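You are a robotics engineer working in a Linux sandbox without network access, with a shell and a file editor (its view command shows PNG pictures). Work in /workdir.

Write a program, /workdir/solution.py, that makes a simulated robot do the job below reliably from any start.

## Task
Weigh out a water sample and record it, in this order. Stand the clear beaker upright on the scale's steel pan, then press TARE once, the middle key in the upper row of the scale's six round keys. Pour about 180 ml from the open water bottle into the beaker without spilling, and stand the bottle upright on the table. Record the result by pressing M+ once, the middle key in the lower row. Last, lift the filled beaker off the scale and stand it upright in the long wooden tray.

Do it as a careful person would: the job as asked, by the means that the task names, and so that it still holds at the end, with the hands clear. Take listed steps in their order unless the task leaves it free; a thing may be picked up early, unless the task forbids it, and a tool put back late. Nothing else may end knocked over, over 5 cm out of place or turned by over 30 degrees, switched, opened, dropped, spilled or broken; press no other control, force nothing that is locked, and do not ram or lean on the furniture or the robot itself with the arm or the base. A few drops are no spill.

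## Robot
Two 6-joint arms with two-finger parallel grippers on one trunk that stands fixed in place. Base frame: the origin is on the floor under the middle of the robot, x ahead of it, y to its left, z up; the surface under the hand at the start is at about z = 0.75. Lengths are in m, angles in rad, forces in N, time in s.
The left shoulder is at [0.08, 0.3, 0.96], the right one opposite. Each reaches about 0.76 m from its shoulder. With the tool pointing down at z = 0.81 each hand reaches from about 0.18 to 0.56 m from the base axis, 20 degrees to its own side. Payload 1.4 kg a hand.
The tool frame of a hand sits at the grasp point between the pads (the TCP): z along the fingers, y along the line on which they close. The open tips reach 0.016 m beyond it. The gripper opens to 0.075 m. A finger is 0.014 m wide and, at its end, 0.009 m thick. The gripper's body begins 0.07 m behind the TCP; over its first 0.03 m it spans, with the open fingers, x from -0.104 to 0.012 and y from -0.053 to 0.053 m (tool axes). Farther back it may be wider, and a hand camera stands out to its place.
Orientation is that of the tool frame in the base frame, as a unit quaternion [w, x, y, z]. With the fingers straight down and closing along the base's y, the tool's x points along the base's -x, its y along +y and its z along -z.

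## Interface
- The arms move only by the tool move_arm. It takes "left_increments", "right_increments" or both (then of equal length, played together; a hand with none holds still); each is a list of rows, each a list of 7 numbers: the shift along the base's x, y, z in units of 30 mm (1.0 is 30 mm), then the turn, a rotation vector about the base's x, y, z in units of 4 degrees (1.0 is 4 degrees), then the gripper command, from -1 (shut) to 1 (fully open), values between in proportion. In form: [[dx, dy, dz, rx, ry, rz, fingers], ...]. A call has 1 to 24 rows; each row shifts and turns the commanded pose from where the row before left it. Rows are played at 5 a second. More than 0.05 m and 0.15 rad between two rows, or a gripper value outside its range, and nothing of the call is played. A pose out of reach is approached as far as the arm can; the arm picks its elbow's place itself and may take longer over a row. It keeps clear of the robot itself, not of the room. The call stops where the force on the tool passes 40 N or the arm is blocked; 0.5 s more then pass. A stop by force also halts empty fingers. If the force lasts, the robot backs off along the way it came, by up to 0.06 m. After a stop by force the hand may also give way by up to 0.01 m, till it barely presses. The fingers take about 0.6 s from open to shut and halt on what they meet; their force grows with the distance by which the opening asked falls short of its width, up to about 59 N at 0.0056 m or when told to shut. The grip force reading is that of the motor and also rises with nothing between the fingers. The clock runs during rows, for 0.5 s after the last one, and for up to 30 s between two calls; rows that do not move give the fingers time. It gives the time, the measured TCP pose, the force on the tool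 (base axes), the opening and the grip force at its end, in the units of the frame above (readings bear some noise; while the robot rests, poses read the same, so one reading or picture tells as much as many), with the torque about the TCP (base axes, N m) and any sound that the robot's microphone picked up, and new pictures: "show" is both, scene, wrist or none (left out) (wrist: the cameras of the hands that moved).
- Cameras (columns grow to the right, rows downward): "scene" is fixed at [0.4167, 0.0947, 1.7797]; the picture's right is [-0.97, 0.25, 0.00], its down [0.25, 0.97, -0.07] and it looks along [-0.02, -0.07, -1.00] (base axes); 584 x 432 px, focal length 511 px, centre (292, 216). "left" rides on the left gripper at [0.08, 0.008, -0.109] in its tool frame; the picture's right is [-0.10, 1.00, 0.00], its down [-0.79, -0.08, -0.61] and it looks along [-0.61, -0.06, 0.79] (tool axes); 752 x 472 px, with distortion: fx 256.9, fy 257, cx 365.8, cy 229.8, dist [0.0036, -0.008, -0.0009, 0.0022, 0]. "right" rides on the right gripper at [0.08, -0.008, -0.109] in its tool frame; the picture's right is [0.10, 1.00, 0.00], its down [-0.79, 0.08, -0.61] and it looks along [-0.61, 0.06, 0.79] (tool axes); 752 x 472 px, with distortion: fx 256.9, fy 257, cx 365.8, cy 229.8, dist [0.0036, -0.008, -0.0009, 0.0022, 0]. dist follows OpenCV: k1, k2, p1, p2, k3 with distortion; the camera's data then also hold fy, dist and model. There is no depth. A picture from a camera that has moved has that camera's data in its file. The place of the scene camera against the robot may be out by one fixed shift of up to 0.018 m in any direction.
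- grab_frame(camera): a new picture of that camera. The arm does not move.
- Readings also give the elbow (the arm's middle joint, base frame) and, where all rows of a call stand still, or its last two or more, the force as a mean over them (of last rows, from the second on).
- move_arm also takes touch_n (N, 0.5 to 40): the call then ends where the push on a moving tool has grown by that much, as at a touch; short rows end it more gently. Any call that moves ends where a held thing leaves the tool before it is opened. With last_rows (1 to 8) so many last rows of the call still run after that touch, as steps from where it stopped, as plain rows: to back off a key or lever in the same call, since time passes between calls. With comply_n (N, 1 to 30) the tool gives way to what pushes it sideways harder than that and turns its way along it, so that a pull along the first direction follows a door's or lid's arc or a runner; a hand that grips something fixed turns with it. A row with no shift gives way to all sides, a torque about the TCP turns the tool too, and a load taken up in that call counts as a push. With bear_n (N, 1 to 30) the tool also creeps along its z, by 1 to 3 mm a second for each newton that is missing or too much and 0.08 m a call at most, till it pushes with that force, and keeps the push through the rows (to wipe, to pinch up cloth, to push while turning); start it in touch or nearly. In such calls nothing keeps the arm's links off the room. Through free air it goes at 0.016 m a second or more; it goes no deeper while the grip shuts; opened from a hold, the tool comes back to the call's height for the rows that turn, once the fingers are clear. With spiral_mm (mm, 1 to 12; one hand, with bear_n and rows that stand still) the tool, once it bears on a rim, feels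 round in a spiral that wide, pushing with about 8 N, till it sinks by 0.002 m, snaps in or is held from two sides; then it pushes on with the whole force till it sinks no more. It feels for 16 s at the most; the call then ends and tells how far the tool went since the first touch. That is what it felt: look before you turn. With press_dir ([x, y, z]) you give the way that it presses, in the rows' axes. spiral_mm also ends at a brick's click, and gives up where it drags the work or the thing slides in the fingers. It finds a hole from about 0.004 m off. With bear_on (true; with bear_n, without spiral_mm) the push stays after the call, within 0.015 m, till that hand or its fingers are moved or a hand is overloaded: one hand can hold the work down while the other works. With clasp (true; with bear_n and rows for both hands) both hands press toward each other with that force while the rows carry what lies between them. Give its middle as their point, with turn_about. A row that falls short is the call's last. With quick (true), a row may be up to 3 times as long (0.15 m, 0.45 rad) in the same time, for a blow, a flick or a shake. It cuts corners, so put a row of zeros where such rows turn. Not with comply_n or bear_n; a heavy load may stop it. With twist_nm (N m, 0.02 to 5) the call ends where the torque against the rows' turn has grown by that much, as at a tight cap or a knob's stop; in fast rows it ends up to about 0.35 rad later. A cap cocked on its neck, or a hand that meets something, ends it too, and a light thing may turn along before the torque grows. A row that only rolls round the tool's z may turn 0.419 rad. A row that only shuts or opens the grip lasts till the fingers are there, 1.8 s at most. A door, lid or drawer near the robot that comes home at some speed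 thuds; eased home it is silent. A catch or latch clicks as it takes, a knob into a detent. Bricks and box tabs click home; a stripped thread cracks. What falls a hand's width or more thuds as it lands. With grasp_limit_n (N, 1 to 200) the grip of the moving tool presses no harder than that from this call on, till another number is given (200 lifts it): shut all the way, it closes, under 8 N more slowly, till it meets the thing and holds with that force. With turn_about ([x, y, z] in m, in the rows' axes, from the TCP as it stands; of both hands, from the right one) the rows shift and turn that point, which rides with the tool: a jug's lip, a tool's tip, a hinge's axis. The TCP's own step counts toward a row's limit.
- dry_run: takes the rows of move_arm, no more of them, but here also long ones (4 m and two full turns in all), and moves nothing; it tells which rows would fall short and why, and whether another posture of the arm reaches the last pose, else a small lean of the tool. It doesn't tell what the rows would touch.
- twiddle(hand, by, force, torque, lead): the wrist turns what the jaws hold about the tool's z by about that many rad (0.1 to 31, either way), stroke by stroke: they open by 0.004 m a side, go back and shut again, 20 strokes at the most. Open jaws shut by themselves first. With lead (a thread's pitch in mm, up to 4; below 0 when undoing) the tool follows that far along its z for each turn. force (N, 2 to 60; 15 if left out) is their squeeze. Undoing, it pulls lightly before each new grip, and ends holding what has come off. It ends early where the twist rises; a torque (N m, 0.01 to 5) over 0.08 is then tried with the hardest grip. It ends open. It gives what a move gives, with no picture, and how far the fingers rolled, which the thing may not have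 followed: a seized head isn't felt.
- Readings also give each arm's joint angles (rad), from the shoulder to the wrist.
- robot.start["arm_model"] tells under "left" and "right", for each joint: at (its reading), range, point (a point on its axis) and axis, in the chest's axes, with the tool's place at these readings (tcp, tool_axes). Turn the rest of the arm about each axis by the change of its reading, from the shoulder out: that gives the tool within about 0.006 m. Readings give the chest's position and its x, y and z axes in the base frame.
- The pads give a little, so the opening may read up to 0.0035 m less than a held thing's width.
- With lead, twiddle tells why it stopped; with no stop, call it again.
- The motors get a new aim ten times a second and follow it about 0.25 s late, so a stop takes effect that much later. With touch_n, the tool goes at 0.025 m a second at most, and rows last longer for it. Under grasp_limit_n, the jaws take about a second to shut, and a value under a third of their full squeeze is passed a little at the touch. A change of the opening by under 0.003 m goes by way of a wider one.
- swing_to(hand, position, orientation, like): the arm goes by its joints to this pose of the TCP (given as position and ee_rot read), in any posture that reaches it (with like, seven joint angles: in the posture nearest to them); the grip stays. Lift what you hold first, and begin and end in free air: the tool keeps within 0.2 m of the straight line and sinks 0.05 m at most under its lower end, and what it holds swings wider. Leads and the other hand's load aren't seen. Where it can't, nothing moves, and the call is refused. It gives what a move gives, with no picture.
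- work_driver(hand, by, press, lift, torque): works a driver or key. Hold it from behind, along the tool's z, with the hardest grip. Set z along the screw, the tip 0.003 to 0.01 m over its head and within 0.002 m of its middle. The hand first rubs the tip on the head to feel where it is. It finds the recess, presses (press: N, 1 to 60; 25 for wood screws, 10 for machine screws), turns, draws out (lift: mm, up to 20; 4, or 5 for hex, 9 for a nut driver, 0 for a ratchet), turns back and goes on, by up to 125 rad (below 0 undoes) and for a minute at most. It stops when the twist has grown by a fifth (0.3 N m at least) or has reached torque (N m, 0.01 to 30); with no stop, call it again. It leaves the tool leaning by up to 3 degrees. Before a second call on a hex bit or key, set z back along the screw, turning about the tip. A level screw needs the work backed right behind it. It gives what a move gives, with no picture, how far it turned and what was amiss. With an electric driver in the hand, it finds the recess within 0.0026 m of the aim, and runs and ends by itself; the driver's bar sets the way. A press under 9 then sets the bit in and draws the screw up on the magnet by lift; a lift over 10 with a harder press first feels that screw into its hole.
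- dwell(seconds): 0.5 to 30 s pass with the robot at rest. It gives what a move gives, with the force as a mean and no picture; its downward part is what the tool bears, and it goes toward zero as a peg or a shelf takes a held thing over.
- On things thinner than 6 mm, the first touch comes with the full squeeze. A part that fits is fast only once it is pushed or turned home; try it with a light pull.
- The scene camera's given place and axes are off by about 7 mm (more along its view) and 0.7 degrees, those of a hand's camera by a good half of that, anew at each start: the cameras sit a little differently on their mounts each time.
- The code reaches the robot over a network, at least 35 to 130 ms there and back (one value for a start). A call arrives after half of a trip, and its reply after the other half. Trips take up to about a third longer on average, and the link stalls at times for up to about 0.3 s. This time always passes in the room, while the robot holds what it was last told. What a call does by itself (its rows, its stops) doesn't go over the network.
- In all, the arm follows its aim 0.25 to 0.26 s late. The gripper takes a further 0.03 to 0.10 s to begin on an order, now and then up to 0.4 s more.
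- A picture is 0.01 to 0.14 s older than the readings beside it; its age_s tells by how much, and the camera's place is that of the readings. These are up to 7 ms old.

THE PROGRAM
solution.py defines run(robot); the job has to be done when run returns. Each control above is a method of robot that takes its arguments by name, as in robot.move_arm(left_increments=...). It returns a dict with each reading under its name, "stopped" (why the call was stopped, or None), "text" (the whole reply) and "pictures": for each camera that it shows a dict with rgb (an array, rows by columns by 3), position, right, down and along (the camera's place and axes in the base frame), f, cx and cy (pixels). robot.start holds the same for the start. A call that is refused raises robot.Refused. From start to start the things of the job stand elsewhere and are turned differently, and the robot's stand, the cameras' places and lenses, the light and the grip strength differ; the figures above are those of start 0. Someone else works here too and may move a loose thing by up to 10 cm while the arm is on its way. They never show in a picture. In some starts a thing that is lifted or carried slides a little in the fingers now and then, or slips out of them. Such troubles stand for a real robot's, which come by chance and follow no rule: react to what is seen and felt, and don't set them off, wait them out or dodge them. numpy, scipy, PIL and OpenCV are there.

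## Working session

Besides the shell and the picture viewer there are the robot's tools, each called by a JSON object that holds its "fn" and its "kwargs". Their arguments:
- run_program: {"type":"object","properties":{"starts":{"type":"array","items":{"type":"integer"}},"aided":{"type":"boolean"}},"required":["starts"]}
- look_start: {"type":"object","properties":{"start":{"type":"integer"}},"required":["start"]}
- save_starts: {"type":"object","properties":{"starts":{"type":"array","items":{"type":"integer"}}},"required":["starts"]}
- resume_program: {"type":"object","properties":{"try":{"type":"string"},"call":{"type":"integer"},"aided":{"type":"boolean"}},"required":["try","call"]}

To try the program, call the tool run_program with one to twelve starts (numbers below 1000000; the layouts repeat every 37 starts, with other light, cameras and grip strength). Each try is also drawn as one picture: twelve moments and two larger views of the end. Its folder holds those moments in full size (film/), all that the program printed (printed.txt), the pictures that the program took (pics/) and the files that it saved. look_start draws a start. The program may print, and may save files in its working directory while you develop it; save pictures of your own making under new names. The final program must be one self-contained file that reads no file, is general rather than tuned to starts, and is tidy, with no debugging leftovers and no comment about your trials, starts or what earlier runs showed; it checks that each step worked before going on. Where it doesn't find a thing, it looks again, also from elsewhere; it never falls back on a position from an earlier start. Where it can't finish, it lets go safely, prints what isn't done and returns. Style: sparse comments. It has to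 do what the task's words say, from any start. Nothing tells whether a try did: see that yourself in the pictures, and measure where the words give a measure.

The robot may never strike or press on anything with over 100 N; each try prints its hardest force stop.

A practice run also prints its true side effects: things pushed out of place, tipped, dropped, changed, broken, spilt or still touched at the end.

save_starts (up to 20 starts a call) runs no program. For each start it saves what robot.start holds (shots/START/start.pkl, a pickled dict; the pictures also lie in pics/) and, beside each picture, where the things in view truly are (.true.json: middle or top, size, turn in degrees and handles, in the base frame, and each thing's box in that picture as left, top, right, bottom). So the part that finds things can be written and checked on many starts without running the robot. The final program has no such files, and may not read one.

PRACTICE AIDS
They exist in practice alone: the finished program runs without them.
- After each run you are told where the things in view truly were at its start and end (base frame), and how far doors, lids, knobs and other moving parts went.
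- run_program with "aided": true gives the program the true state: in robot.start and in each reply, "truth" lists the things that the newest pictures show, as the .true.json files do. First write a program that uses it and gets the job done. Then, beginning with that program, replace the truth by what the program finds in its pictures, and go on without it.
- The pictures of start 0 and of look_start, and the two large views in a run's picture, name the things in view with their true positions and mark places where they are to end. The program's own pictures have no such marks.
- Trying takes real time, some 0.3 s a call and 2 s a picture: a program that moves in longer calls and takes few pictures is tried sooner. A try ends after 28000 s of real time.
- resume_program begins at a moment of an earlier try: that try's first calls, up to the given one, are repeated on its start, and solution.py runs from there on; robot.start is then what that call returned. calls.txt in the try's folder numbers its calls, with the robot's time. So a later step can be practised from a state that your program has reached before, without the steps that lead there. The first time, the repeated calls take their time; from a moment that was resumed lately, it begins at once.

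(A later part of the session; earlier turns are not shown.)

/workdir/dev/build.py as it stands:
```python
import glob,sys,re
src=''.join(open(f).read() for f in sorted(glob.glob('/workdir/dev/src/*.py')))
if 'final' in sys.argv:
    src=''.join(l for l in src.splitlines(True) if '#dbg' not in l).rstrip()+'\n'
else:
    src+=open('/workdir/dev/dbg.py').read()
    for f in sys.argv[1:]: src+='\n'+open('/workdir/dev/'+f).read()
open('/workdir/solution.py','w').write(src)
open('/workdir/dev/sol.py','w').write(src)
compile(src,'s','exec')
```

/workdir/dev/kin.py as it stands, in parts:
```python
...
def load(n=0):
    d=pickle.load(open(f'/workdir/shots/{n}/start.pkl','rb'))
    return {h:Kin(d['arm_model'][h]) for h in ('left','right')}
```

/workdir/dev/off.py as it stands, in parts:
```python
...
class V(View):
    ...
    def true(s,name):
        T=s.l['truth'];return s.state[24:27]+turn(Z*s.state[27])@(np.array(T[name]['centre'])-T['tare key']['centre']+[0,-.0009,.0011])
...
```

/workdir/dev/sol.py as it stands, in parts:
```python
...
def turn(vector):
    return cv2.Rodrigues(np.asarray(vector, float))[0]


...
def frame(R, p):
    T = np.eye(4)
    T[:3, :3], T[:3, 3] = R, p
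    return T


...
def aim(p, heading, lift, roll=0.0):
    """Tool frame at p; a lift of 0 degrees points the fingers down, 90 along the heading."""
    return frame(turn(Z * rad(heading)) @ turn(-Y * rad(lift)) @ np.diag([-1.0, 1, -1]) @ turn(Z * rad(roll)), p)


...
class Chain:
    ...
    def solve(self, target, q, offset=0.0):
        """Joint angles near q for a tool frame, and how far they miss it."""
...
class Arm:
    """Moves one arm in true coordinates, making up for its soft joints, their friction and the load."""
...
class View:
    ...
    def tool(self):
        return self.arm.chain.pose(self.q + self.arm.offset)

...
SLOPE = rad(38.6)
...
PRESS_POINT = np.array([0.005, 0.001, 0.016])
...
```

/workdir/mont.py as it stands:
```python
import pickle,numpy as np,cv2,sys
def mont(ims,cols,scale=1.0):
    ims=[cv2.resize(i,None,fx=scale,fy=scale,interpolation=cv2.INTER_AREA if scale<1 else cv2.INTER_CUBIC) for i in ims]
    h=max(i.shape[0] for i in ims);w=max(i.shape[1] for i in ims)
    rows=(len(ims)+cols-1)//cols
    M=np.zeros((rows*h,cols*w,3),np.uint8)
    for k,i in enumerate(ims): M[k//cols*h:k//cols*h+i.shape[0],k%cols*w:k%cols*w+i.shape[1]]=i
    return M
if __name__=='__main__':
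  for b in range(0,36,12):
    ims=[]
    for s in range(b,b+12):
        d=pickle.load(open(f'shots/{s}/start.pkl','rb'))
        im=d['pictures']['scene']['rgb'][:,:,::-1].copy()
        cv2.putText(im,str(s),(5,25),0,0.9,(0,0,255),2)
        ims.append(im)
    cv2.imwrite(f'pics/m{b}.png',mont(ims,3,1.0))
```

View /workdir/runs/011_start33/film.png

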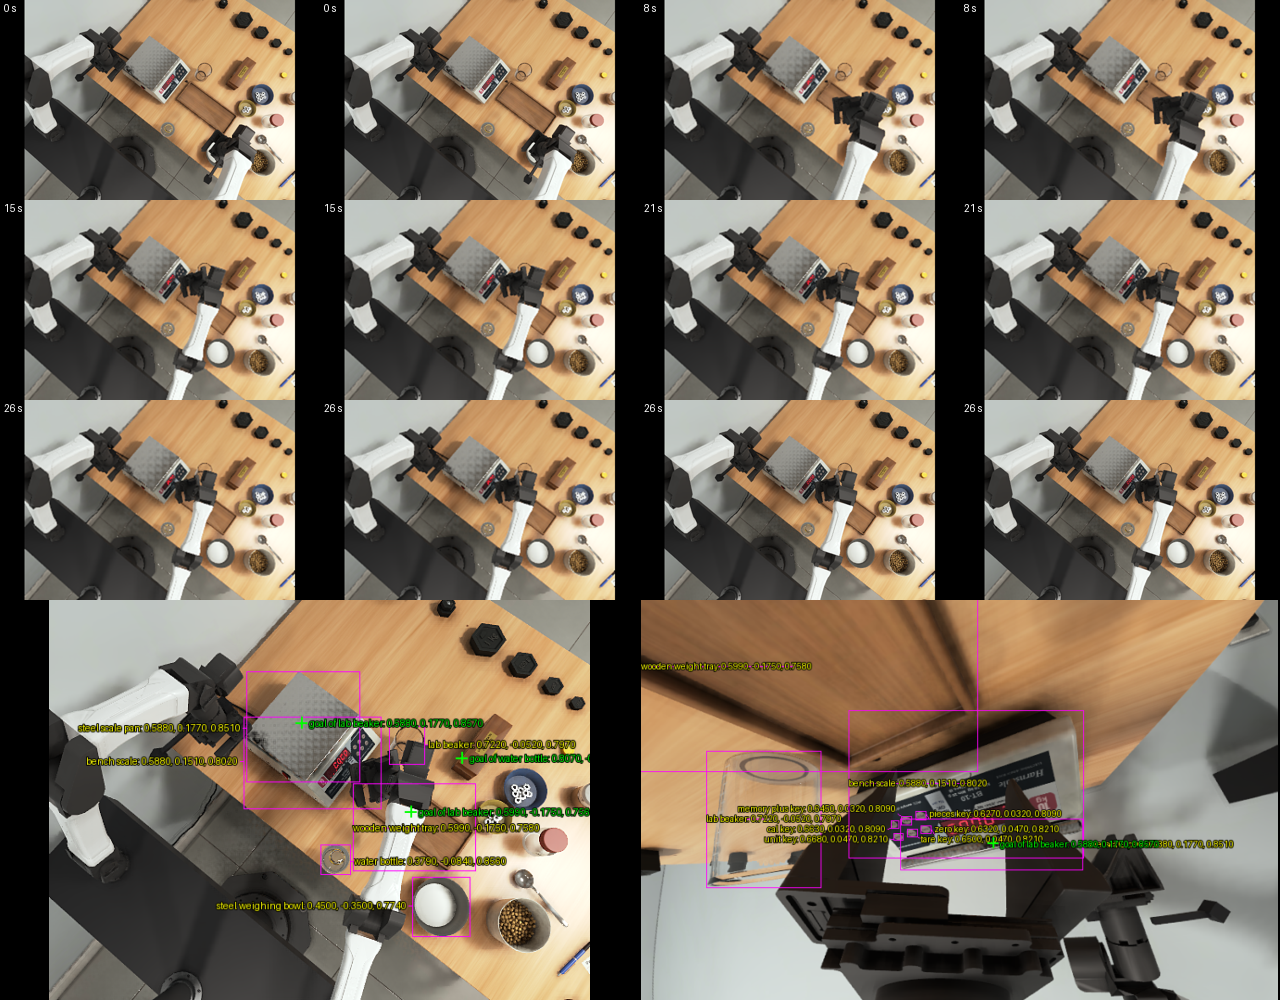

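```bash
cd /workdir; cat > dev/t50.py <<'EOF'
import pickle,numpy as np
np.set_printoptions(precision=2,suppress=True,linewidth=200)
for r in ('011_start0','011_start15'):
    rec=pickle.load(open(f'/workdir/runs/{r}/rec.pkl','rb'))
    c0,q0=rec[0][1],rec[0][2]
    print(r,np.degrees(q0))
    for t,c,q in rec: print(f'{t:5.1f}',np.degrees(c-c0),np.degrees(q-q0),np.degrees(c-q))
EOF
python dev/t50.py; grep -h "r 1 at" runs/011_start0/out.txt | cut -c1-130 | head -30
```

```text
011_start0 [ 19.11  57.05  25.01  46.09  56.53 -34.89]
 10.9 [0. 0. 0. 0. 0. 0.] [0. 0. 0. 0. 0. 0.] [ 0.1   1.78 -4.09  2.29 -0.72 -0.1 ]
 14.4 [0. 0. 0. 0. 0. 0.] [ 0.02 -0.31  0.58 -0.4   0.02  0.06] [ 0.08  2.09 -4.68  2.69 -0.73 -0.16]
 15.2 [0.15 0.25 0.25 0.2  0.2  0.2 ] [ 0.13 -0.49  0.46  0.42  0.09  0.09] [ 0.13  2.52 -4.3   2.07 -0.61  0.01]
 16.0 [0.3 0.5 0.5 0.4 0.4 0.4] [ 0.15  0.21 -1.    1.16  0.01  0.16] [ 0.25  2.07 -2.59  1.53 -0.33  0.14]
 16.9 [0.45 0.75 0.75 0.6  0.6  0.6 ] [0.39 0.88 1.33 0.79 0.18 0.38] [ 0.16  1.65 -4.68  2.09 -0.3   0.12]
 17.7 [0.6 1.  1.  0.8 0.8 0.8] [0.54 0.32 0.34 1.16 0.27 0.54] [ 0.16  2.46 -3.43  1.93 -0.18  0.17]
 18.5 [0.75 1.25 1.25 1.   1.   1.  ] [ 0.63  1.43 -0.82  1.99  0.27  0.57] [ 0.22  1.6  -2.02  1.3   0.01  0.33]
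 19.4 [0.9 1.5 1.5 1.2 1.2 1.2] [ 0.8   3.16 -2.38  3.44  0.24  0.52] [ 0.2   0.12 -0.21  0.05  0.24  0.58]
 20.1 [1.05 1.75 1.75 1.4  1.4  1.4 ] [ 0.89  3.7  -3.28  4.29  0.32  0.94] [ 0.26 -0.17  0.94 -0.6   0.37  0.36]
 21.1 [1.2 2.  2.  1.6 1.6 1.6] [1.09 2.97 1.22 1.84 0.7  1.42] [ 0.21  0.81 -3.31  2.05  0.19  0.08]
 21.9 [1.35 2.25 2.25 1.8  1.8  1.8 ] [1.32 3.27 0.27 2.98 0.92 1.41] [ 0.13  0.76 -2.11  1.11  0.16  0.29]
 24.5 [1.35 2.25 2.25 1.8  1.8  1.8 ] [1.31 2.81 0.94 2.5  0.88 1.45] [ 0.14  1.22 -2.79  1.59  0.21  0.26]
 25.2 [1.2 2.  2.  1.6 1.6 1.6] [ 1.25  4.26 -4.38  4.74  0.82  1.45] [ 0.06 -0.48  2.29 -0.85  0.06  0.05]
 26.3 [1.05 1.75 1.75 1.4  1.4  1.4 ] [ 1.25  4.1  -3.72  4.4   0.98  1.41] [-0.1  -0.57  1.38 -0.71 -0.29 -0.11]
 27.1 [0.9 1.5 1.5 1.2 1.2 1.2] [ 1.06  4.76 -3.74  4.33  0.74  1.38] [-0.05 -1.48  1.15 -0.84 -0.26 -0.28]
 28.1 [0.75 1.25 1.25 1.   1.   1.  ] [ 0.99  3.5  -4.38  4.19  0.88  1.06] [-0.14 -0.47  1.54 -0.9  -0.59 -0.15]
 28.9 [0.6 1.  1.  0.8 0.8 0.8] [ 0.97  2.85 -2.91  3.32  0.63  0.91] [-0.26 -0.07 -0.18 -0.23 -0.55 -0.2 ]
 29.6 [0.45 0.75 0.75 0.6  0.6  0.6 ] [ 0.87  2.23 -1.2   1.92  0.36  0.6 ] [-0.31  0.3  -2.14  0.97 -0.48 -0.1 ]
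 30.4 [0.3 0.5 0.5 0.4 0.4 0.4] [ 0.71  1.93 -4.19  2.79  0.19  0.65] [-0.3   0.35  0.6  -0.1  -0.51 -0.34]
 31.2 [0.15 0.25 0.25 0.2  0.2  0.2 ] [ 0.58  2.34 -3.75  2.72 -0.05  0.4 ] [-0.32 -0.3  -0.09 -0.23 -0.47 -0.3 ]
 32.0 [0. 0. 0. 0. 0. 0.] [ 0.32  1.79 -2.89  1.6  -0.49 -0.01] [-0.21 -0.   -1.2   0.69 -0.23 -0.09]
 33.0 [-0.15 -0.25 -0.25 -0.2  -0.2  -0.2 ] [ 0.18  1.61 -4.38  2.33 -0.6  -0.14] [-0.23 -0.07  0.04 -0.24 -0.31 -0.16]
 34.0 [-0.3 -0.5 -0.5 -0.4 -0.4 -0.4] [-0.07  1.38 -4.38  1.91 -0.73 -0.51] [-0.13 -0.1  -0.21 -0.02 -0.39  0.01]
 34.9 [-0.45 -0.75 -0.75 -0.6  -0.6  -0.6 ] [-0.21  1.16 -4.38  1.54 -1.06 -0.66] [-0.14 -0.13 -0.46  0.14 -0.26 -0.04]
 35.7 [-0.6 -1.  -1.  -0.8 -0.8 -0.8] [-0.27  1.05 -4.38  1.32 -1.23 -0.76] [-0.23 -0.27 -0.71  0.17 -0.29 -0.14]
 36.5 [-0.75 -1.25 -1.25 -1.   -1.   -1.  ] [-0.41  0.64 -4.38  0.67 -1.37 -1.  ] [-0.24 -0.11 -0.96  0.62 -0.35 -0.1 ]
 39.1 [-0.75 -1.25 -1.25 -1.   -1.   -1.  ] [-0.45  1.08 -4.38  1.08 -1.38 -0.94] [-0.2  -0.55 -0.96  0.21 -0.34 -0.15]
 39.9 [-0.6 -1.  -1.  -0.8 -0.8 -0.8] [-0.44  1.08 -4.02  1.35 -1.33 -0.98] [-0.06 -0.3  -1.08  0.14 -0.19  0.08]
 40.7 [-0.45 -0.75 -0.75 -0.6  -0.6  -0.6 ] [-0.25  1.57 -4.38  1.3  -1.13 -0.84] [-0.1  -0.54 -0.46  0.39 -0.19  0.15]
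 41.5 [-0.3 -0.5 -0.5 -0.4 -0.4 -0.4] [-0.22  0.5  -4.38  1.51 -1.23 -0.85] [ 0.03  0.79 -0.21  0.38  0.11  0.35]
 42.2 [-0.15 -0.25 -0.25 -0.2  -0.2  -0.2 ] [-0.18  0.68 -2.11  1.07 -1.12 -0.53] [ 0.13  0.85 -2.23  1.02  0.21  0.24]
 43.3 [0. 0. 0. 0. 0. 0.] [-0.14  0.27 -3.16  1.01 -1.17 -0.07] [ 0.24  1.51 -0.94  1.27  0.45 -0.03]
 44.2 [0.15 0.25 0.25 0.2  0.2  0.2 ] [ 0.03  1.57 -0.72  1.49 -0.46  0.09] [ 0.23  0.46 -3.12  1.   -0.06  0.02]
 45.0 [0.3 0.5 0.5 0.4 0.4 0.4] [ 0.06  1.25 -3.13  2.15 -0.48  0.1 ] [ 0.34  1.03 -0.46  0.54  0.17  0.2 ]
 45.7 [0.45 0.75 0.75 0.6  0.6  0.6 ] [ 0.23  1.9  -0.98  1.72 -0.36  0.2 ] [ 0.33  0.63 -2.37  1.17  0.24  0.3 ]
 46.5 [0.6 1.  1.  0.8 0.8 0.8] [ 0.42  2.37 -2.19  3.   -0.07  0.58] [ 0.28  0.41 -0.9   0.09  0.15  0.12]
 47.3 [0.75 1.25 1.25 1.   1.   1.  ] [ 0.49  2.37 -1.54  2.5  -0.15  0.52] [ 0.36  0.66 -1.3   0.79  0.43  0.38]
 49.9 [0.75 1.25 1.25 1.   1.   1.  ] [ 0.48  2.16 -1.48  2.5  -0.2   0.52] [ 0.37  0.87 -1.36  0.79  0.49  0.38]
 50.6 [0.15 0.25 0.25 0.2  0.2  0.2 ] [ 0.15  2.02 -4.38  2.81 -0.28  0.01] [ 0.1   0.01  0.54 -0.32 -0.24  0.09]
 52.2 [0.15 0.25 0.25 0.2  0.2  0.2 ] [ 0.26  3.38 -4.38  3.41 -0.19  0.07] [-0.01 -1.35  0.54 -0.92 -0.32  0.03]
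 53.0 [0.75 1.25 1.25 1.   1.   1.  ] [ 0.51  3.89 -4.38  3.84  0.09  0.68] [ 0.35 -0.86  1.54 -0.56  0.19  0.22]
 54.8 [0.75 1.25 1.25 1.   1.   1.  ] [ 0.53  3.84 -4.38  3.69  0.2   0.76] [ 0.32 -0.81  1.54 -0.4   0.09  0.14]
 55.6 [-0.15 -0.25 -0.25 -0.2  -0.2  -0.2 ] [ 0.13  3.21 -4.38  3.15 -0.47 -0.11] [-0.17 -1.68  0.04 -1.06 -0.45 -0.19]
 57.2 [-0.15 -0.25 -0.25 -0.2  -0.2  -0.2 ] [ 0.12  3.23 -4.38  2.7  -0.47 -0.1 ] [-0.17 -1.7   0.04 -0.61 -0.45 -0.19]
 58.1 [0.75 1.25 1.25 1.   1.   1.  ] [ 0.51  3.68 -4.38  3.22  0.21  0.62] [ 0.35 -0.65  1.54  0.07  0.07  0.28]
 59.7 [0.75 1.25 1.25 1.   1.   1.  ] [ 0.49  3.25 -4.38  3.84  0.09  0.58] [ 0.37 -0.22  1.54 -0.55  0.2   0.32]
 60.5 [-0.45 -0.75 -0.75 -0.6  -0.6  -0.6 ] [-0.16  2.1  -4.38  2.12 -1.15 -0.49] [-0.19 -1.07 -0.46 -0.43 -0.17 -0.21]
 62.1 [-0.45 -0.75 -0.75 -0.6  -0.6  -0.6 ] [-0.16  1.77 -4.38  1.97 -1.14 -0.46] [-0.19 -0.74 -0.46 -0.28 -0.17 -0.24]
 62.9 [0.75 1.25 1.25 1.   1.   1.  ] [ 0.41  3.16 -2.22  3.09  0.11  0.48] [ 0.44 -0.13 -0.62  0.2   0.18  0.42]
 64.5 [0.75 1.25 1.25 1.   1.   1.  ] [ 0.44  2.7  -1.69  2.44  0.09  0.5 ] [ 0.41  0.33 -1.15  0.84  0.19  0.4 ]
 65.5 [0.3 0.5 0.5 0.4 0.4 0.4] [ 0.26  2.06 -4.38  2.96 -0.05  0.29] [ 0.14  0.22  0.79 -0.27 -0.27  0.01]
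 67.1 [0.3 0.5 0.5 0.4 0.4 0.4] [ 0.29  2.28 -4.38  3.15 -0.08  0.26] [ 0.11 -0.    0.79 -0.46 -0.23  0.04]
 68.0 [-0.15 -0.25 -0.25 -0.2  -0.2  -0.2 ] [ 0.13  1.92 -3.21  1.64 -0.15  0.16] [-0.18 -0.39 -1.13  0.45 -0.77 -0.46]
 69.5 [-0.15 -0.25 -0.25 -0.2  -0.2  -0.2 ] [ 0.15  2.51 -4.38  2.4  -0.12  0.06] [-0.19 -0.98  0.04 -0.32 -0.8  -0.36]
 70.4 [0.3 0.5 0.5 0.4 0.4 0.4] [ 0.39  1.98 -4.12  2.71 -0.13  0.3 ] [ 0.01  0.3   0.53 -0.02 -0.18  0.01]
 72.0 [0.3 0.5 0.5 0.4 0.4 0.4] [ 0.4   2.17 -4.38  2.84 -0.12  0.28] [-0.    0.11  0.79 -0.15 -0.2   0.02]
 73.0 [0.75 1.25 1.25 1.   1.   1.  ] [ 0.83  2.66 -2.65  3.09  0.41  0.96] [ 0.02  0.37 -0.19  0.2  -0.12 -0.06]
 74.5 [0.75 1.25 1.25 1.   1.   1.  ] [ 0.84  2.95 -1.2   2.59  0.34  0.94] [ 0.01  0.08 -1.64  0.7  -0.05 -0.04]
011_start15 [ 32.1   48.46 157.09 -67.79  75.12 -19.57]
 13.3 [0. 0. 0. 0. 0. 0.] [0. 0. 0. 0. 0. 0.] [ 93.25  69.26 -67.08  21.17  52.29  71.55]
 16.9 [0. 0. 0. 0. 0. 0.] [-0.02  0.11 -0.    0.04  0.    0.02] [ 93.27  69.15 -67.08  21.13  52.29  71.52]
 17.7 [0.15 0.25 0.25 0.2  0.2  0.2 ] [-1.08  0.35  0.05  0.19 -0.37 -1.19] [ 94.49  69.15 -66.89  21.18  52.86  72.94]
 18.5 [0.3 0.5 0.5 0.4 0.4 0.4] [-1.85  0.6   0.02  0.01 -0.41 -2.22] [ 95.41  69.15 -66.61  21.56  53.11  74.17]
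 19.3 [0.45 0.75 0.75 0.6  0.6  0.6 ] [-3.11  0.64 -0.16  0.5  -0.69 -3.37] [ 96.81  69.36 -66.18  21.27  53.58  75.51]
 20.1 [0.6 1.  1.  0.8 0.8 0.8] [-3.94  0.58 -0.19  0.62 -0.74 -4.34] [ 97.79  69.68 -65.89  21.35  53.83  76.69]
 20.9 [0.75 1.25 1.25 1.   1.   1.  ] [-4.83  0.54 -0.17  0.65 -0.84 -5.37] [ 98.83  69.97 -65.67  21.53  54.14  77.91]
 21.7 [0.9 1.5 1.5 1.2 1.2 1.2] [-5.63  0.73 -0.11  0.27 -0.82 -6.16] [ 99.78  70.03 -65.47  22.1   54.31  78.9 ]
 22.5 [1.05 1.75 1.75 1.4  1.4  1.4 ] [-6.89  0.71 -0.33  0.58 -1.38 -7.38] [101.19  70.3  -65.01  21.99  55.08  80.33]
 23.3 [1.2 2.  2.  1.6 1.6 1.6] [-7.34  1.06 -0.35  0.07 -1.18 -8.32] [101.79  70.2  -64.74  22.7   55.08  81.47]
 24.2 [1.35 2.25 2.25 1.8  1.8  1.8 ] [-8.72  0.97 -0.56  0.68 -1.67 -9.57] [103.33  70.53 -64.27  22.29  55.76  82.92]
 26.8 [1.35 2.25 2.25 1.8  1.8  1.8 ] [-8.85  0.94 -0.6   0.81 -1.89 -9.73] [103.46  70.56 -64.23  22.16  55.98  83.08]
 27.6 [1.2 2.  2.  1.6 1.6 1.6] [-8.06  1.1  -0.59  0.57 -1.58 -9.04] [102.51  70.16 -64.5   22.2   55.48  82.19]
 28.4 [1.05 1.75 1.75 1.4  1.4  1.4 ] [-6.68  1.02 -0.44  0.66 -1.08 -7.82] [100.98  69.99 -64.9   21.91  54.77  80.77]
 29.2 [0.9 1.5 1.5 1.2 1.2 1.2] [-5.94  0.91 -0.38  0.74 -1.18 -6.88] [100.1   69.84 -65.2   21.63  54.68  79.63]
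 30.0 [0.75 1.25 1.25 1.   1.   1.  ] [-5.3   1.11 -0.17  0.1  -1.13 -6.01] [ 99.3   69.39 -65.66  22.07  54.42  78.56]
 30.8 [0.6 1.  1.  0.8 0.8 0.8] [-4.13  1.01  0.02  0.08 -0.82 -4.74] [ 97.98  69.25 -66.1   21.89  53.92  77.09]
 31.6 [0.45 0.75 0.75 0.6  0.6  0.6 ] [-3.15  0.74 -0.03  0.79 -0.81 -3.66] [ 96.85  69.26 -66.3   20.98  53.71  75.8 ]
 32.4 [0.3 0.5 0.5 0.4 0.4 0.4] [-2.05  0.67  0.17  0.62 -0.44 -2.69] [ 95.61  69.09 -66.75  20.95  53.13  74.64]
 33.2 [0.15 0.25 0.25 0.2  0.2  0.2 ] [-1.21  0.51  0.11  0.86 -0.31 -1.85] [ 94.62  68.99 -66.94  20.51  52.8   73.59]
 34.0 [0. 0. 0. 0. 0. 0.] [-0.39  0.44  0.06  0.53 -0.14 -0.53] [ 93.65  68.81 -67.14  20.64  52.43  72.08]
 34.8 [-0.15 -0.25 -0.25 -0.2  -0.2  -0.2 ] [ 0.71 -0.01 -0.04  1.43  0.08  0.77] [ 92.39  69.02 -67.29  19.54  52.01  70.57]
 35.6 [-0.3 -0.5 -0.5 -0.4 -0.4 -0.4] [ 1.57 -0.19  0.05  1.19  0.18  1.86] [ 91.39  68.95 -67.63  19.58  51.72  69.29]
 36.5 [-0.45 -0.75 -0.75 -0.6  -0.6  -0.6 ] [ 2.53 -0.28  0.01  1.29  0.32  2.66] [ 90.27  68.79 -67.85  19.29  51.37  68.29]
 37.3 [-0.6 -1.  -1.  -0.8 -0.8 -0.8] [ 3.25 -0.96  0.03  1.74  0.32  3.63] [ 89.4   69.22 -68.11  18.63  51.18  67.11]
 38.1 [-0.75 -1.25 -1.25 -1.   -1.   -1.  ] [ 4.44 -1.18 -0.21  2.03  0.44  4.8 ] [ 88.06  69.19 -68.13  18.14  50.86  65.75]
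 40.7 [-0.75 -1.25 -1.25 -1.   -1.   -1.  ] [ 4.45 -1.23 -0.23  2.09  0.44  4.8 ] [ 88.06  69.23 -68.11  18.08  50.85  65.74]
 41.5 [-0.6 -1.  -1.  -0.8 -0.8 -0.8] [ 4.14 -0.95 -0.12  1.55  0.55  4.69] [ 88.52  69.21 -67.97  18.82  50.94  66.06]
 42.3 [-0.45 -0.75 -0.75 -0.6  -0.6  -0.6 ] [ 2.63 -0.94 -0.06  1.11  0.13  3.17] [ 90.18  69.45 -67.77  19.47  51.56  67.78]
 43.1 [-0.3 -0.5 -0.5 -0.4 -0.4 -0.4] [ 1.93 -0.76  0.05  0.75  0.29  2.25] [ 91.03  69.51 -67.64  20.02  51.6   68.9 ]
 43.9 [-0.15 -0.25 -0.25 -0.2  -0.2  -0.2 ] [ 0.51 -0.79 -0.03  1.16 -0.19  1.04] [ 92.6   69.8  -67.31  19.81  52.29  70.31]
 44.7 [0. 0. 0. 0. 0. 0.] [-0.32 -0.43  0.07  0.52 -0.28 -0.07] [ 93.58  69.68 -67.15  20.65  52.57  71.62]
 45.8 [0.15 0.25 0.25 0.2  0.2  0.2 ] [-1.12 -0.31  0.01  0.77 -0.3  -1.29] [ 94.52  69.82 -66.85  20.6   52.79  73.04]
 46.6 [0.3 0.5 0.5 0.4 0.4 0.4] [-1.81 -0.15  0.06  0.78 -0.42 -1.91] [ 95.37  69.9  -66.64  20.79  53.11  73.86]
 47.4 [0.45 0.75 0.75 0.6  0.6  0.6 ] [-2.93  0.07 -0.01  0.6  -0.65 -3.11] [ 96.64  69.93 -66.32  21.17  53.55  75.25]
 48.2 [0.6 1.  1.  0.8 0.8 0.8] [-4.05  0.11  0.08  0.57 -0.87 -4.26] [ 97.9   70.14 -66.16  21.4   53.97  76.61]
 49.0 [0.75 1.25 1.25 1.   1.   1.  ] [-4.45  0.3  -0.16  0.68 -0.53 -4.91] [ 98.46  70.21 -65.68  21.49  53.82  77.46]
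 51.6 [0.75 1.25 1.25 1.   1.   1.  ] [-4.61  0.37 -0.14  0.58 -0.7  -4.89] [ 98.61  70.13 -65.7   21.59  54.    77.44]
 52.4 [0.15 0.25 0.25 0.2  0.2  0.2 ] [-1.36  0.2  -0.11  0.69 -0.35 -1.5 ] [ 94.76  69.3  -66.73  20.68  52.84  73.24]
 54.0 [0.15 0.25 0.25 0.2  0.2  0.2 ] [-1.37  0.22 -0.1   0.7  -0.39 -1.61] [ 94.77  69.28 -66.73  20.67  52.88  73.35]
 54.8 [0.75 1.25 1.25 1.   1.   1.  ] [-4.99  0.72 -0.22  0.49 -0.87 -5.62] [ 99.    69.79 -65.61  21.69  54.16  78.17]
 56.4 [0.75 1.25 1.25 1.   1.   1.  ] [-5.15  0.66 -0.23  0.57 -0.97 -5.75] [ 99.15  69.84 -65.61  21.6   54.26  78.29]
 57.2 [-0.15 -0.25 -0.25 -0.2  -0.2  -0.2 ] [ 0.46  0.21 -0.32  1.43 -0.13  0.44] [ 92.65  68.8  -67.01  19.54  52.22  70.91]
 58.8 [-0.15 -0.25 -0.25 -0.2  -0.2  -0.2 ] [ 0.53  0.28 -0.24  1.26 -0.08  0.49] [ 92.58  68.73 -67.09  19.71  52.18  70.85]
 59.6 [0.75 1.25 1.25 1.   1.   1.  ] [-4.52  1.42 -0.28 -0.31 -0.74 -5.07] [ 98.52  69.09 -65.56  22.48  54.03  77.62]
 61.2 [0.75 1.25 1.25 1.   1.   1.  ] [-4.53  1.38 -0.28 -0.26 -0.75 -5.08] [ 98.54  69.13 -65.55  22.43  54.04  77.63]
 62.0 [-0.45 -0.75 -0.75 -0.6  -0.6  -0.6 ] [ 2.14 -0.55 -0.23  1.57 -0.06  2.33] [ 90.66  69.05 -67.6   19.    51.75  68.62]
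 63.6 [-0.45 -0.75 -0.75 -0.6  -0.6  -0.6 ] [ 2.14 -0.57 -0.25  1.65 -0.09  2.23] [ 90.67  69.08 -67.59  18.92  51.78  68.72]
 64.4 [0.75 1.25 1.25 1.   1.   1.  ] [-5.42  0.21 -0.15  0.61 -1.24 -5.81] [ 99.43  70.3  -65.68  21.56  54.53  78.36]
 66.0 [0.75 1.25 1.25 1.   1.   1.  ] [-5.45  0.23 -0.15  0.56 -1.23 -5.74] [ 99.46  70.28 -65.69  21.61  54.52  78.28]
 66.8 [0.3 0.5 0.5 0.4 0.4 0.4] [-2.52  0.23 -0.12  0.55 -0.48 -2.42] [ 96.07  69.53 -66.46  21.02  53.17  74.37]
 68.4 [0.3 0.5 0.5 0.4 0.4 0.4] [-2.48  0.16 -0.18  0.78 -0.63 -2.5 ] [ 96.03  69.6  -66.4   20.79  53.33  74.45]
 69.2 [-0.15 -0.25 -0.25 -0.2  -0.2  -0.2 ] [ 0.37 -0.06 -0.01  1.03 -0.27  0.4 ] [ 92.74  69.07 -67.32  19.94  52.36  70.95]
 70.8 [-0.15 -0.25 -0.25 -0.2  -0.2  -0.2 ] [ 0.38 -0.05  0.01  1.   -0.26  0.41] [ 92.72  69.06 -67.34  19.97  52.35  70.94]
 71.6 [0.3 0.5 0.5 0.4 0.4 0.4] [-2.02 -0.01 -0.02  1.07 -0.53 -2.35] [ 95.58  69.77 -66.56  20.5   53.23  74.29]
 73.2 [0.3 0.5 0.5 0.4 0.4 0.4] [-2.02  0.02 -0.03  1.04 -0.53 -2.35] [ 95.58  69.73 -66.55  20.53  53.23  74.29]
 74.0 [0.75 1.25 1.25 1.   1.   1.  ] [-4.98  0.17 -0.02  0.71 -1.02 -5.7 ] [ 98.99  70.34 -65.81  21.46  54.31  78.25]
 75.7 [0.75 1.25 1.25 1.   1.   1.  ] [-5.    0.21 -0.02  0.68 -1.03 -5.72] [ 99.01  70.3  -65.81  21.49  54.33  78.27]
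[9 15s]    r 1 at [ 627  -28 1023] err [-2.   0.7 -9.3] [-0.5  1.  -0.3] gap 0.0748 F [-9.5, -3.3, -1.9]
[10 16s]    r 1 at [ 627  -27 1023] err [-1.8  1.3 -8.8] [-0.4  1.1 -0.2] gap 0.0748 F [-3.5, -2.0, -1.0]
[11 17s]    r 1 at [ 624  -25 1001] err [ -4.6   2.8 -30.7] [-1.3  3.7 -0.2] gap 0.0748 F [-4.2, -1.2, -2.2]
[12 18s]    r 1 at [ 624  -24 1013] err [ -5.2   4.2 -19.2] [-0.9  2.7 -0.2] gap 0.0748 F [-8.2, -4.5, -2.4]
[13 18s]    r 1 at [ 624  -23 1007] err [ -5.5   5.1 -25.3] [-1.2  3.4 -0.2] gap 0.0748 F [-9.1, -4.4, -2.7]
[14 19s]    r 1 at [622 -22 995] err [ -7.1   6.6 -36.8] [-1.7  4.9  0.1] gap 0.0748 F [7.8, 1.8, 0.7]
[15 20s]    r 1 at [620 -21 993] err [ -8.6   7.1 -38.7] [-1.8  5.7 -0.1] gap 0.0748 F [-6.7, -2.4, -1.7]
[16 21s]    r 1 at [619 -20 977] err [ -9.7   8.2 -54.9] [-2.3  7.1 -0.5] gap 0.0748 F [-4.7, -2.1, -2.0]
[17 22s]    r 1 at [617 -19 977] err [-12.2   9.2 -54.7] [-2.6  7.5 -0.4] gap 0.0748 F [-9.0, -3.9, -2.3]
[19 25s]    r 1 at [620 -18 993] err [ -9.2   9.8 -39.1] [-1.9  5.8 -0.4] gap 0.0748 F [0.2, -0.2, 0.4]
[20 26s]    r 1 at [620 -19 991] err [ -9.    9.5 -40.9] [-2.   5.9 -0.5] gap 0.0748 F [2.0, 1.2, 0.9]
[21 27s]    r 1 at [621 -20 985] err [ -7.8   8.3 -47.4] [-2.1  6.5 -0.5] gap 0.0748 F [6.3, 3.2, 0.2]
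[22 28s]    r 1 at [ 623  -21 1002] err [ -6.4   7.5 -29.7] [-1.6  4.3 -0.5] gap 0.0748 F [2.8, 1.5, -0.5]
[23 29s]    r 1 at [ 622  -20 1002] err [ -6.5   7.8 -30.1] [-1.5  4.2 -0.3] gap 0.0748 F [-2.6, -1.5, -0.5]
[24 30s]    r 1 at [ 624  -21 1001] err [ -5.1   7.7 -31.1] [-1.3  3.8 -0. ] gap 0.0748 F [0.0, 1.7, -0.7]
[25 30s]    r 1 at [ 626  -21 1022] err [ -3.4   7.  -10.2] [-0.4  1.5 -0.1] gap 0.0748 F [-6.6, -2.3, -1.9]
[26 31s]    r 1 at [ 626  -22 1015] err [ -3.    6.2 -17. ] [-0.6  2.1  0.1] gap 0.0748 F [3.0, 1.6, 0.4]
[27 32s]    r 1 at [ 628  -23 1018] err [ -0.6   5.  -13.6] [-0.2  1.2  0.4] gap 0.0748 F [-5.3, -1.0, -2.0]
[28 33s]    r 1 at [ 628  -25 1028] err [-0.5  3.7 -3.6] [0.1 0.2 0.5] gap 0.0748 F [3.8, 2.2, 0.4]
[29 34s]    r 1 at [ 631  -27 1032] err [1.6 1.7 0. ] [ 0.2 -0.6  0.5] gap 0.0748 F [-5.1, -1.7, -1.2]
[30 35s]    r 1 at [ 632  -27 1036] err [2.5 1.2 3.6] [ 0.5 -1.2  0.7] gap 0.0748 F [2.7, 2.3, -0.5]
[31 36s]    r 1 at [ 632  -27 1038] err [3.  1.2 5.6] [ 0.7 -1.6  0.8] gap 0.0748 F [1.3, 0.0, -0.2]
[32 36s]    r 1 at [ 634  -28 1044] err [ 4.8  0.4 11.9] [ 1.  -2.8  0.9] gap 0.0748 F [7.2, 1.9, 0.9]
[34 40s]    r 1 at [ 632  -29 1035] err [ 3.4 -0.5  2.8] [ 0.5 -1.3  0.8] gap 0.0748 F [9.4, 2.8, 0.4]
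[35 41s]    r 1 at [ 633  -27 1032] err [3.9 1.3 0. ] [ 0.4 -1.2  0.8] gap 0.0748 F [8.0, 2.3, 0.7]
[36 42s]    r 1 at [ 631  -27 1043] err [ 1.6  1.1 10.9] [ 0.8 -2.   0.9] gap 0.0748 F [-5.1, -1.4, -0.8]
[37 42s]    r 1 at [ 629  -27 1027] err [ 0.4  1.1 -5.2] [0.2 0.1 0.7] gap 0.0748 F [3.0, 0.0, 0.0]
[38 43s]    r 1 at [ 630  -26 1038] err [0.6 2.  6.3] [ 0.9 -1.   0.5] gap 0.0748 F [-7.6, -2.6, -0.1]
[39 44s]    r 1 at [ 627  -27 1006] err [ -2.1   1.1 -25.6] [-0.8  3.   0.1] gap 0.0748 F [10.7, 3.1, 1.3]
[40 45s]    r 1 at [ 628  -26 1024] err [-1.3  1.9 -7.8] [-0.1  1.   0.1] gap 0.0748 F [-8.3, -3.7, -1.1]
```

```bash
cd /workdir; grep -n "out of reach" runs/*/out.txt | cut -c1-520 | head -5; echo; awk '/== press/{c++} c==1' runs/010_start0/out.txt | sed -n 1,48p | cut -c1-170
```

```text
runs/005_start35/out.txt:2:   >> right hand out of reach, approached as far as the arm can: row 15 (row 15: joint 4 at its end (1 is at the shoulder); short by 0.013 m and 0.07 rad)
runs/006_start35/out.txt:28:   >> right hand out of reach, approached as far as the arm can: row 4 (row 4: the arm is stretched; short by 0.028 m and 0.087 rad)
runs/006_start35/out.txt:31:   >> left hand out of reach, approached as far as the arm can: row 5 (row 5: joint 4 at its end (1 is at the shoulder); short by 0.014 m and 0.07 rad)
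runs/006_start35/out.txt:33:   >> left hand out of reach, approached as far as the arm can: row 1 (row 1: joint 4 at its end (1 is at the shoulder); short by 0.017 m and 0.0 rad)
runs/006_start35/out.txt:35:   >> left hand out of reach, approached as far as the arm can: row 1 (row 1: joint 4 at its end (1 is at the shoulder); short by 0.013 m and 0.0 rad)

[94 163s] == press
[95 165s]    r 6 at [644 -30 904] err [3.6 0.7 5.3] [ 0.2 -0.9 -0.1] gap 0.0003 F [-0.5, 0.0, 1.6]
[96 167s]    r 5 at [649  10 860] err [1.8 1.3 3.4] [ 0.2 -0.6  0.1] gap 0.0003 F [-8.9, -3.7, -0.4]
[97 167s] panel right 0.85 0.56 off [-0.99  0.37  0.97  1.1  -0.48 -0.07]
[97 167s] tip [ 3.21  3.65 30.  ] {}
[98 169s]    r 6 at [647  17 848] err [ 0.6 -0.2  1.7] [-0.2 -0.2  0. ] gap 0.0003 F [-8.5, -3.5, 0.8]
[99 170s]    r 2 at [646  17 846] err [-0.7 -0.3 -0.7] [-0.5  0.3 -0.3] gap 0.0003 F [-16.4, -6.3, 0.4]
[100 171s]    r 2 at [647  18 848] err [1.  0.9 1.4] [-0.1 -0.1 -0.3] gap 0.0003 F [-9.0, -4.3, -0.5]
[101 172s]    r 2 at [645  16 842] err [-1.6 -1.  -5.1] [-0.8  1.  -0.6] gap 0.0003 F [-2.9, -2.6, 1.2]
[102 172s] panel right 0.83 0.51 off [-0.98  0.58  0.53  0.97 -0.41 -0.23]
[102 172s] tip [-1.4  -3.98 12.57] {}
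[103 174s]    r 4 at [647  18 844] err [ 0.1 -2.   2.1] [-0.5  0.2 -0.5] gap 0.0003 F [-5.5, -3.4, 1.0]
[104 174s] panel right 0.84 0.51 off [-0.64  0.51  0.29  0.92 -0.33 -0.16]
[104 174s] tip [ 0.16 -0.17 12.98] {}
[105 178s]    r 9 at [649  25 836] err [ 1.9 -1.5  2.7] [-0.4 -0.  -0.5] gap 0.0003 F [-4.2, -2.7, 0.3]
[106 178s] tip [ 0.79 -0.63  3.74] {} clicks 0
[107 179s]    r 3 at [648  26 835] err [ 1.6 -0.1  1.7] [-0.2 -0.3 -0.5] gap 0.0003 F [9.1, 1.4, 2.9] heard: click
[108 179s] tip [ 0.92 -0.61  2.24] {'tare key': 0.0011} clicks 1
[109 180s]    r 3 at [648  26 836] err [ 1.  -0.6  2. ] [-0.4 -0.1 -0.5] gap 0.0003 F [-3.4, -2.8, 1.9]
[110 180s] tip [ 0.72 -0.57  3.25] {'tare key': 0.0003} clicks 1
[111 182s]    r 5 at [643  11 838] err [ -3.3  -2.9 -11.1] [-1.3  1.4 -0.4] gap 0.0003 F [7.8, 3.4, -0.9] heard: click
[112 184s]    r 6 at [638 -32 891] err [-2.5 -1.1 -7.7] [-1.   1.2 -0.4] gap 0.0003 F [7.6, 2.6, -0.4]
[112 184s] clicks 2
[113 186s]    r 6 at [580 -61 982] err [ 0.6  1.1 -3.1] [-0.1  0.1  0.1] gap 0.0003 F [1.0, -0.5, -0.9]
[114 186s] panel right 0.89 0.62 off [ 1.62 -0.41  1.56  0.78 -0.56 -0.09]
[115 186s] display '0000' 0.07 0.77 69.0
[117 188s] display '0000' 0.13 0.81 66.0
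[118 189s]    r 3 at [580 -62 983] err [ 0.5  0.8 -1.8] [-0.  -0.   0.3] gap 0.0003 F [-0.3, 0.0, -2.5]
[119 189s] panel right 0.89 0.62 off [ 1.36 -0.49  1.51  0.81 -0.53 -0.09]
[119 189s] == bottle lift
[120 192s]    l 7 at [626 370 865] err [ 1.3 -0.8 -0.7] [-0.1 -0.1  0.3] gap 0.0608 F [3.2, 0.1, -7.4]
[121 192s] HELD bottle [618. 371. 774.] tilt 1 slide in tool [ 4.   1.2 -3.6] fresh
[122 194s]    l 9 at [626 368 985] err [ 1.5 -2.1 -1.4] [-0.4 -0.2 -0.1] gap 0.0608 F [-0.6, 0.1, -10.1]
[123 194s] HELD bottle [619. 369. 893.] tilt 1 slide in tool [ 4.   0.3 -2.9] fresh
[123 194s] == tilt
[124 194s] FOUND beaker near [552. 141. 858.] match 0.44 error [-0.4  2.  -0. ]
[125 199s]    l 16 at [560 249 959] err [1.8 0.1 0.9] [-0.1 -0.4  0.3] gap 0.0607 F [0.2, 0.3, -1.7]
[126 199s] HELD bottle [553. 241. 864.] tilt 45 slide in tool [ 4.3  1.5 -2.7] fresh
[128 201s]    l 8 at [561 264 957] err [ 2.9 -0.4  9.8] [-1.2 -2.1  0.1] gap 0.0607 F [0.2, -0.6, -0.4]
[128 201s] == pour
[129 201s] display '0093' 0.02 0.8 71.0
[129 201s] POUR 201.2 tilt 58 grams 93 56 [-3.1  2.1 -0.8] {}
[130 202s]    l 2 at [561 264 956] err [ 2.5 -0.6  9. ] [-1.3 -2.2  0.1] gap 0.0607 F [0.3, -0.3, -0.8]
[131 202s] display '0188' 0.03 0.66 71.0
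[131 202s] POUR 202.3 tilt 58.0 grams 188 56 [-2.7  2.3 -0. ] {}
[131 202s] == untilt
[132 204s]    l 2 at [562 268 963] err [ 3.5 -2.9 19.9] [-3.2 -4.7  0.1] gap 0.0609 F [-1.2, -1.2, 4.5]
[133 204s] display '0442' 0.09 0.96 72.0
```

```bash
cd /workdir; cat dev/fake.py; grep -n -i "body" runs/010_start33/out.txt | cut -c1-600 | head -4; cat dev/off.py; python - <<'EOF'
import json,glob,collections
c=collections.defaultdict(list)
for s in range(37):
    t=json.load(open(glob.glob(f'/workdir/shots/{s}/pics/*scene*.true.json')[0]))
    t=t if isinstance(t,list) else t.get('things',t)
    for x in t:
        if x['name']=='bench scale': c[tuple(round(v,3) for v in x.get('centre',x.get('middle'))[:2])].append(s)
for k,v in c.items(): print(k,v)
EOF
```

```text
# kinematic stand-in for a quick check of the motion plan
import sol,pickle,json,glob,sys,numpy as np,io,contextlib
from sol import *
NAMES=dict(beaker='lab beaker',bottle='water bottle')
class Fake:
    class Refused(Exception): pass
    def __init__(f,s):
        f.start=pickle.load(open(f'../shots/{s}/start.pkl','rb'))
        f.T0={t['name']:t for g in glob.glob(f'../shots/{s}/pics/*.true.json') for t in json.load(open(g))['things']}
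        f.r=dict(f.start);f.calls=f.pics=0
    def move_arm(f,**k):
        f.calls+=1;j=sol._S['job'];f.r['text']=''
        for b in j.scale.arms:
            h=b.hand;rows=k.get(h+'_increments',[])
            for r in rows:
                r=np.array(r);assert norm(r[:3])*.03<.05 and norm(r[3:6])*rad(4)<.15
            if not rows: continue
            T=b.chain.pose(b.goal);x,y,z,w=Rotation.from_matrix(T[:3,:3]).as_quat()
            th=j.bottle if h=='left' else j.beaker
            f.r.update({h+'_position':T[:3,3],h+'_ee_rot':[w,x,y,z],h+'_joint angles':np.insert(b.goal,2,0),h+'_finger_gap':.075 if b.grip>0 else th.width})
            if sol._S['tag']=='press' and norm(b.force)>1.5: f.r['text']='heard: click'
        return dict(f.r)
    def dwell(f,**k): return dict(f.r)
    def grab_frame(f,camera):
        f.pics+=1
        b=getattr(sol._S['job'],camera);p=dict(f.start['pictures'][camera]);C=b.chain.pose(b.q)@b.given_mount
        p.update(position=C[:3,3],right=C[:3,0],down=C[:3,1],along=C[:3,2]);return dict(pictures={camera:p})
def see(self,view):
    self.state[24:27]=F.T0['tare key']['centre'];self.adopt(self.state);return self.panel
Scale.see=see
def search(self,thing,views): thing.place=np.r_[F.T0[NAMES[thing.name]]['centre'][:2]+SHIFT[thing.name],TABLE]
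Job.search=search
def loc(matcher,views,centre,reach):
    v=views[0];j=sol._S['job'];hs=(0,.095) if matcher is beaker_match else (.059,.106)
    px=v.project(centre+np.outer(hs,Z))
    if not v.inside(px).all(): print(' ',sol._S['tag'],'not in view',px[:,1].round())
    return centre.copy(),1
sol.locate=loc
sol.find_tray=lambda *a:(np.r_[F.T0['wooden weight tray']['centre'][:2],.756],int(F.T0['wooden weight tray']['yaw']),1)
sol.find_fingertips=lambda v:None
def disp(view,panel):
    j=sol._S['job'];t=sol._S['tag']
    if t=='check pan': return 98
    if j.left.held is None or t=='press': return 0
    tilt=np.degrees(np.arccos((j.left.pose@j.bottle.in_hand)[2,2]));F.g=max(F.g,np.interp(tilt,(66,80,90),(0,70,200)));return int(F.g)
sol.read_display=disp
for n in('tip_report','pour_report','tray_report','report','trace','keep','tell'): setattr(sol,n,lambda *a:None)
sol.note=lambda *a: print(' ',sol._S['tag'],*a) if a[0] in('little room','SETBACK','FAILED') else None
old=Arm.trace
def tr(self,targets,**k):
    old(self,targets,**k);m=norm(apart(self.planned,targets[-1])[:3]);r=np.minimum(self.goal-self.chain.low,self.chain.high-self.goal)
    if m>.001 or r.min()<.07: print(' ',sol._S['tag'],self.hand,'miss',round(m,3),'room',r.round(2))
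Arm.trace=tr
rng=np.random.default_rng(0)
for s in [int(a) for a in sys.argv[1].split(',')] if sys.argv[1]!='all' else range(37):
    F=Fake(s);F.g=0;SHIFT={k:rng.uniform(-1,1,2)*float(sys.argv[2]) if len(sys.argv)>2 else np.zeros(2) for k in NAMES}
    print('start',s,*([np.add(F.T0[n]['centre'][:2],SHIFT[k]) for k,n in NAMES.items()] if len(sys.argv)>2 else []))
    with contextlib.redirect_stdout(io.StringIO()) as o: sol._run(F)
    print(''.join(l for l in o.getvalue().splitlines(True) if not l.startswith('Done')),end='')
print(F.calls,F.pics)
35:[27 72s]    l 7 at [294 -63 885] err [-31.8   9.   34.4] [ 4.7 16.8  0.3] gap 0.0747 F [-1.1, 0.7, 4.3] left hand out of reach, approached as far as the arm can: row 2 (row 2: the arm would meet the robot's body; short by 0.006 m and 0.035 rad)
36:[28 73s]    l 2 at [294 -63 885] err [-32.    8.7  34.2] [ 4.6 16.8  0.1] gap 0.0747 F [0.1, 0.6, 1.3] left hand out of reach, approached as far as the arm can: row 1 (row 1: the arm would meet the robot's body; short by 0.02 m and 0.07 rad)
39:[30 75s]    l 5 at [300 -64 881] err [-41.3  11.8  40.5] [ 4.5 16.5  0.3] gap 0.0747 F [-2.4, 6.4, 1.2] left hand out of reach, approached as far as the arm can: row 2 (row 2: the arm would meet the robot's body; short by 0.004 m and 0.0 rad)
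40:[31 76s]    l 2 at [300 -64 881] err [-41.3  11.7  40.6] [ 4.4 16.5  0.2] gap 0.0747 F [-2.9, 3.8, 0.1] left hand out of reach, approached as far as the arm can: row 1 (row 1: the arm would meet the robot's body; short by 0.008 m and 0.052 rad)
from sol import *
import sol,pickle,glob,sys,time
sys.path.insert(0,'/workdir')
from mont import mont
sol.note=lambda *a: None
class V(View):
    pose=None;tool=None
    def __init__(s,l,final=False):
        s.l=l;s.rgb=l['rgb'].astype(np.float32);s.pose=l['final_pose'] if final else l['pose'];s.tool=l['tool'];s.focal=l['focal'];s.centre=l['centre'];s.distortion=l['distortion'];s.gap=l['gap']
        s.state=l['final_state'] if final else l['state'];s.n=l['n'];s.tag=l['tag'];s.maps={}
    def true(s,name):
        T=s.l['truth'];return s.state[24:27]+turn(Z*s.state[27])@(np.array(T[name]['centre'])-T['tare key']['centre']+[0,-.0009,.0011])
def views(run,final=False): return {l['n']:V(l,final) for l in pickle.load(open(glob.glob(f'/workdir/runs/{run}*')[0]+'/log.pkl','rb'))}
def save(ims,cols,sc=1): cv2.imwrite('/workdir/pics/a.png',mont([np.clip(i,0,255).astype(np.uint8)[:,:,::-1] for i in ims],cols,sc))
(0.588, 0.151) [0, 1, 4, 6, 7, 8, 12, 16, 18, 20, 21, 28, 29, 32, 33, 34, 35]
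(0.638, 0.151) [2, 10, 19, 23, 27, 30]
(0.588, 0.201) [3, 5, 11, 14, 22]
(0.538, 0.151) [9, 13, 17, 24, 25, 26, 36]
(0.638, 0.201) [15, 31]
```

```bash
cd /workdir/dev; python build.py; cat > t51.py <<'EOF'
from sol import *
import pickle
class Rb: pass
rb=Rb();rb.start=pickle.load(open('../shots/0/start.pkl','rb'))
R=Arm(rb,'right');L=Arm(rb,'left')
c=R.chain
print('low',np.degrees(c.low),'high',np.degrees(c.high));print(c.points,c.tool[:3,3]); print(np.degrees(c.home))
normal=turn(X*SLOPE)[:,2]
for sx,sy in((.538,.151),(.588,.151),(.588,.201),(.638,.151),(.638,.201)):
    place=np.array([sx+.062,sy-.104,.82])
    print('scale',sx,sy)
    for s in np.linspace(0,1,5):
        T=aim(place,70-30*s,55+15*s,-40*s);T=frame(T[:3,:3],place-T[:3,:3]@PRESS_POINT)
        q,m=c.solve(T,c.home);print('  ',s,np.degrees(q).round(),round(m,4),'elbow from straight',round(np.degrees(q[2]-c.low[2]+.12)),'normal in tool',T[:3,:3].T@normal)
EOF
python t51.py
```

```text
low [-148.    -88.     20.63  -88.      2.   -118.  ] high [173. 118. 175.  88. 178. 118.]
[[ 0.06 -0.3   0.92]
 [ 0.08 -0.3   0.96]
 [ 0.2  -0.3   1.2 ]
 [ 0.44 -0.3   1.12]
 [ 0.48 -0.3   1.05]
 [ 0.44 -0.3   1.02]] [ 0.4  -0.3   0.88]
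[ 0.32 26.79 93.22 59.64 90.42 -0.27]
scale 0.538 0.151
   0.0 [ 25.  63.  56.  16.  55. -30.] 0.0 elbow from straight 42 normal in tool [-0.3  -0.21 -0.93]
   0.25 [ 26.  56.  72.  -2.  60. -31.] 0.0 elbow from straight 58 normal in tool [-0.33 -0.35 -0.88]
   0.5 [ 28.  53.  83. -16.  67. -33.] 0.0 elbow from straight 70 normal in tool [-0.31 -0.49 -0.81]
   0.75 [ 31.  52.  91. -28.  75. -37.] 0.0 elbow from straight 77 normal in tool [-0.25 -0.63 -0.74]
   1.0 [ 34.  53.  95. -38.  84. -42.] 0.0 elbow from straight 81 normal in tool [-0.15 -0.75 -0.64]
scale 0.588 0.151
   0.0 [ 23.  91.  21.  47.  53. -32.] 0.0233 elbow from straight 7 normal in tool [-0.3  -0.21 -0.93]
   0.25 [ 24.  70.  46.  12.  58. -32.] 0.0 elbow from straight 32 normal in tool [-0.33 -0.35 -0.88]
   0.5 [ 26.  63.  63.  -5.  64. -34.] 0.0 elbow from straight 49 normal in tool [-0.31 -0.49 -0.81]
   0.75 [ 28.  60.  73. -19.  72. -38.] 0.0 elbow from straight 60 normal in tool [-0.25 -0.63 -0.74]
   1.0 [ 31.  60.  79. -29.  81. -43.] 0.0 elbow from straight 66 normal in tool [-0.15 -0.75 -0.64]
scale 0.588 0.201
   0.0 [ 27.  91.  21.  43.  57. -27.] 0.0318 elbow from straight 7 normal in tool [-0.3  -0.21 -0.93]
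   0.25 [ 29.  85.  21.  26.  61. -29.] 0.002 elbow from straight 7 normal in tool [-0.33 -0.35 -0.88]
   0.5 [ 30.  70.  49.   1.  68. -32.] 0.0 elbow from straight 35 normal in tool [-0.31 -0.49 -0.81]
   0.75 [ 33.  66.  61. -13.  76. -36.] 0.0 elbow from straight 47 normal in tool [-0.25 -0.63 -0.74]
   1.0 [ 35.  66.  67. -23.  86. -42.] 0.0 elbow from straight 53 normal in tool [-0.15 -0.75 -0.64]
scale 0.638 0.151
   0.0 [ 22.  91.  21.  41.  54. -30.] 0.0472 elbow from straight 7 normal in tool [-0.3  -0.21 -0.93]
   0.25 [ 22.  92.  21.  37.  57. -33.] 0.0299 elbow from straight 7 normal in tool [-0.33 -0.35 -0.88]
   0.5 [ 24.  83.  23.  16.  63. -36.] 0.0 elbow from straight 9 normal in tool [-0.31 -0.49 -0.81]
   0.75 [ 26.  72.  49.  -6.  70. -39.] 0.0 elbow from straight 35 normal in tool [-0.25 -0.63 -0.74]
   1.0 [ 28.  70.  58. -18.  79. -44.] 0.0 elbow from straight 45 normal in tool [-0.15 -0.75 -0.64]
scale 0.638 0.201
   0.0 [ 26.  92.  21.  35.  57. -25.] 0.0593 elbow from straight 7 normal in tool [-0.3  -0.21 -0.93]
   0.25 [ 27.  93.  21.  32.  61. -29.] 0.0413 elbow from straight 7 normal in tool [-0.33 -0.35 -0.88]
   0.5 [ 28.  82.  21.  17.  66. -33.] 0.1966 elbow from straight 7 normal in tool [-0.31 -0.49 -0.81]
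   0.75 [ 30.  86.  21.   8.  74. -37.] 0.0004 elbow from straight 7 normal in tool [-0.25 -0.63 -0.74]
   1.0 [ 33.  79.  40.  -9.  83. -43.] 0.0 elbow from straight 26 normal in tool [-0.15 -0.75 -0.64]
```

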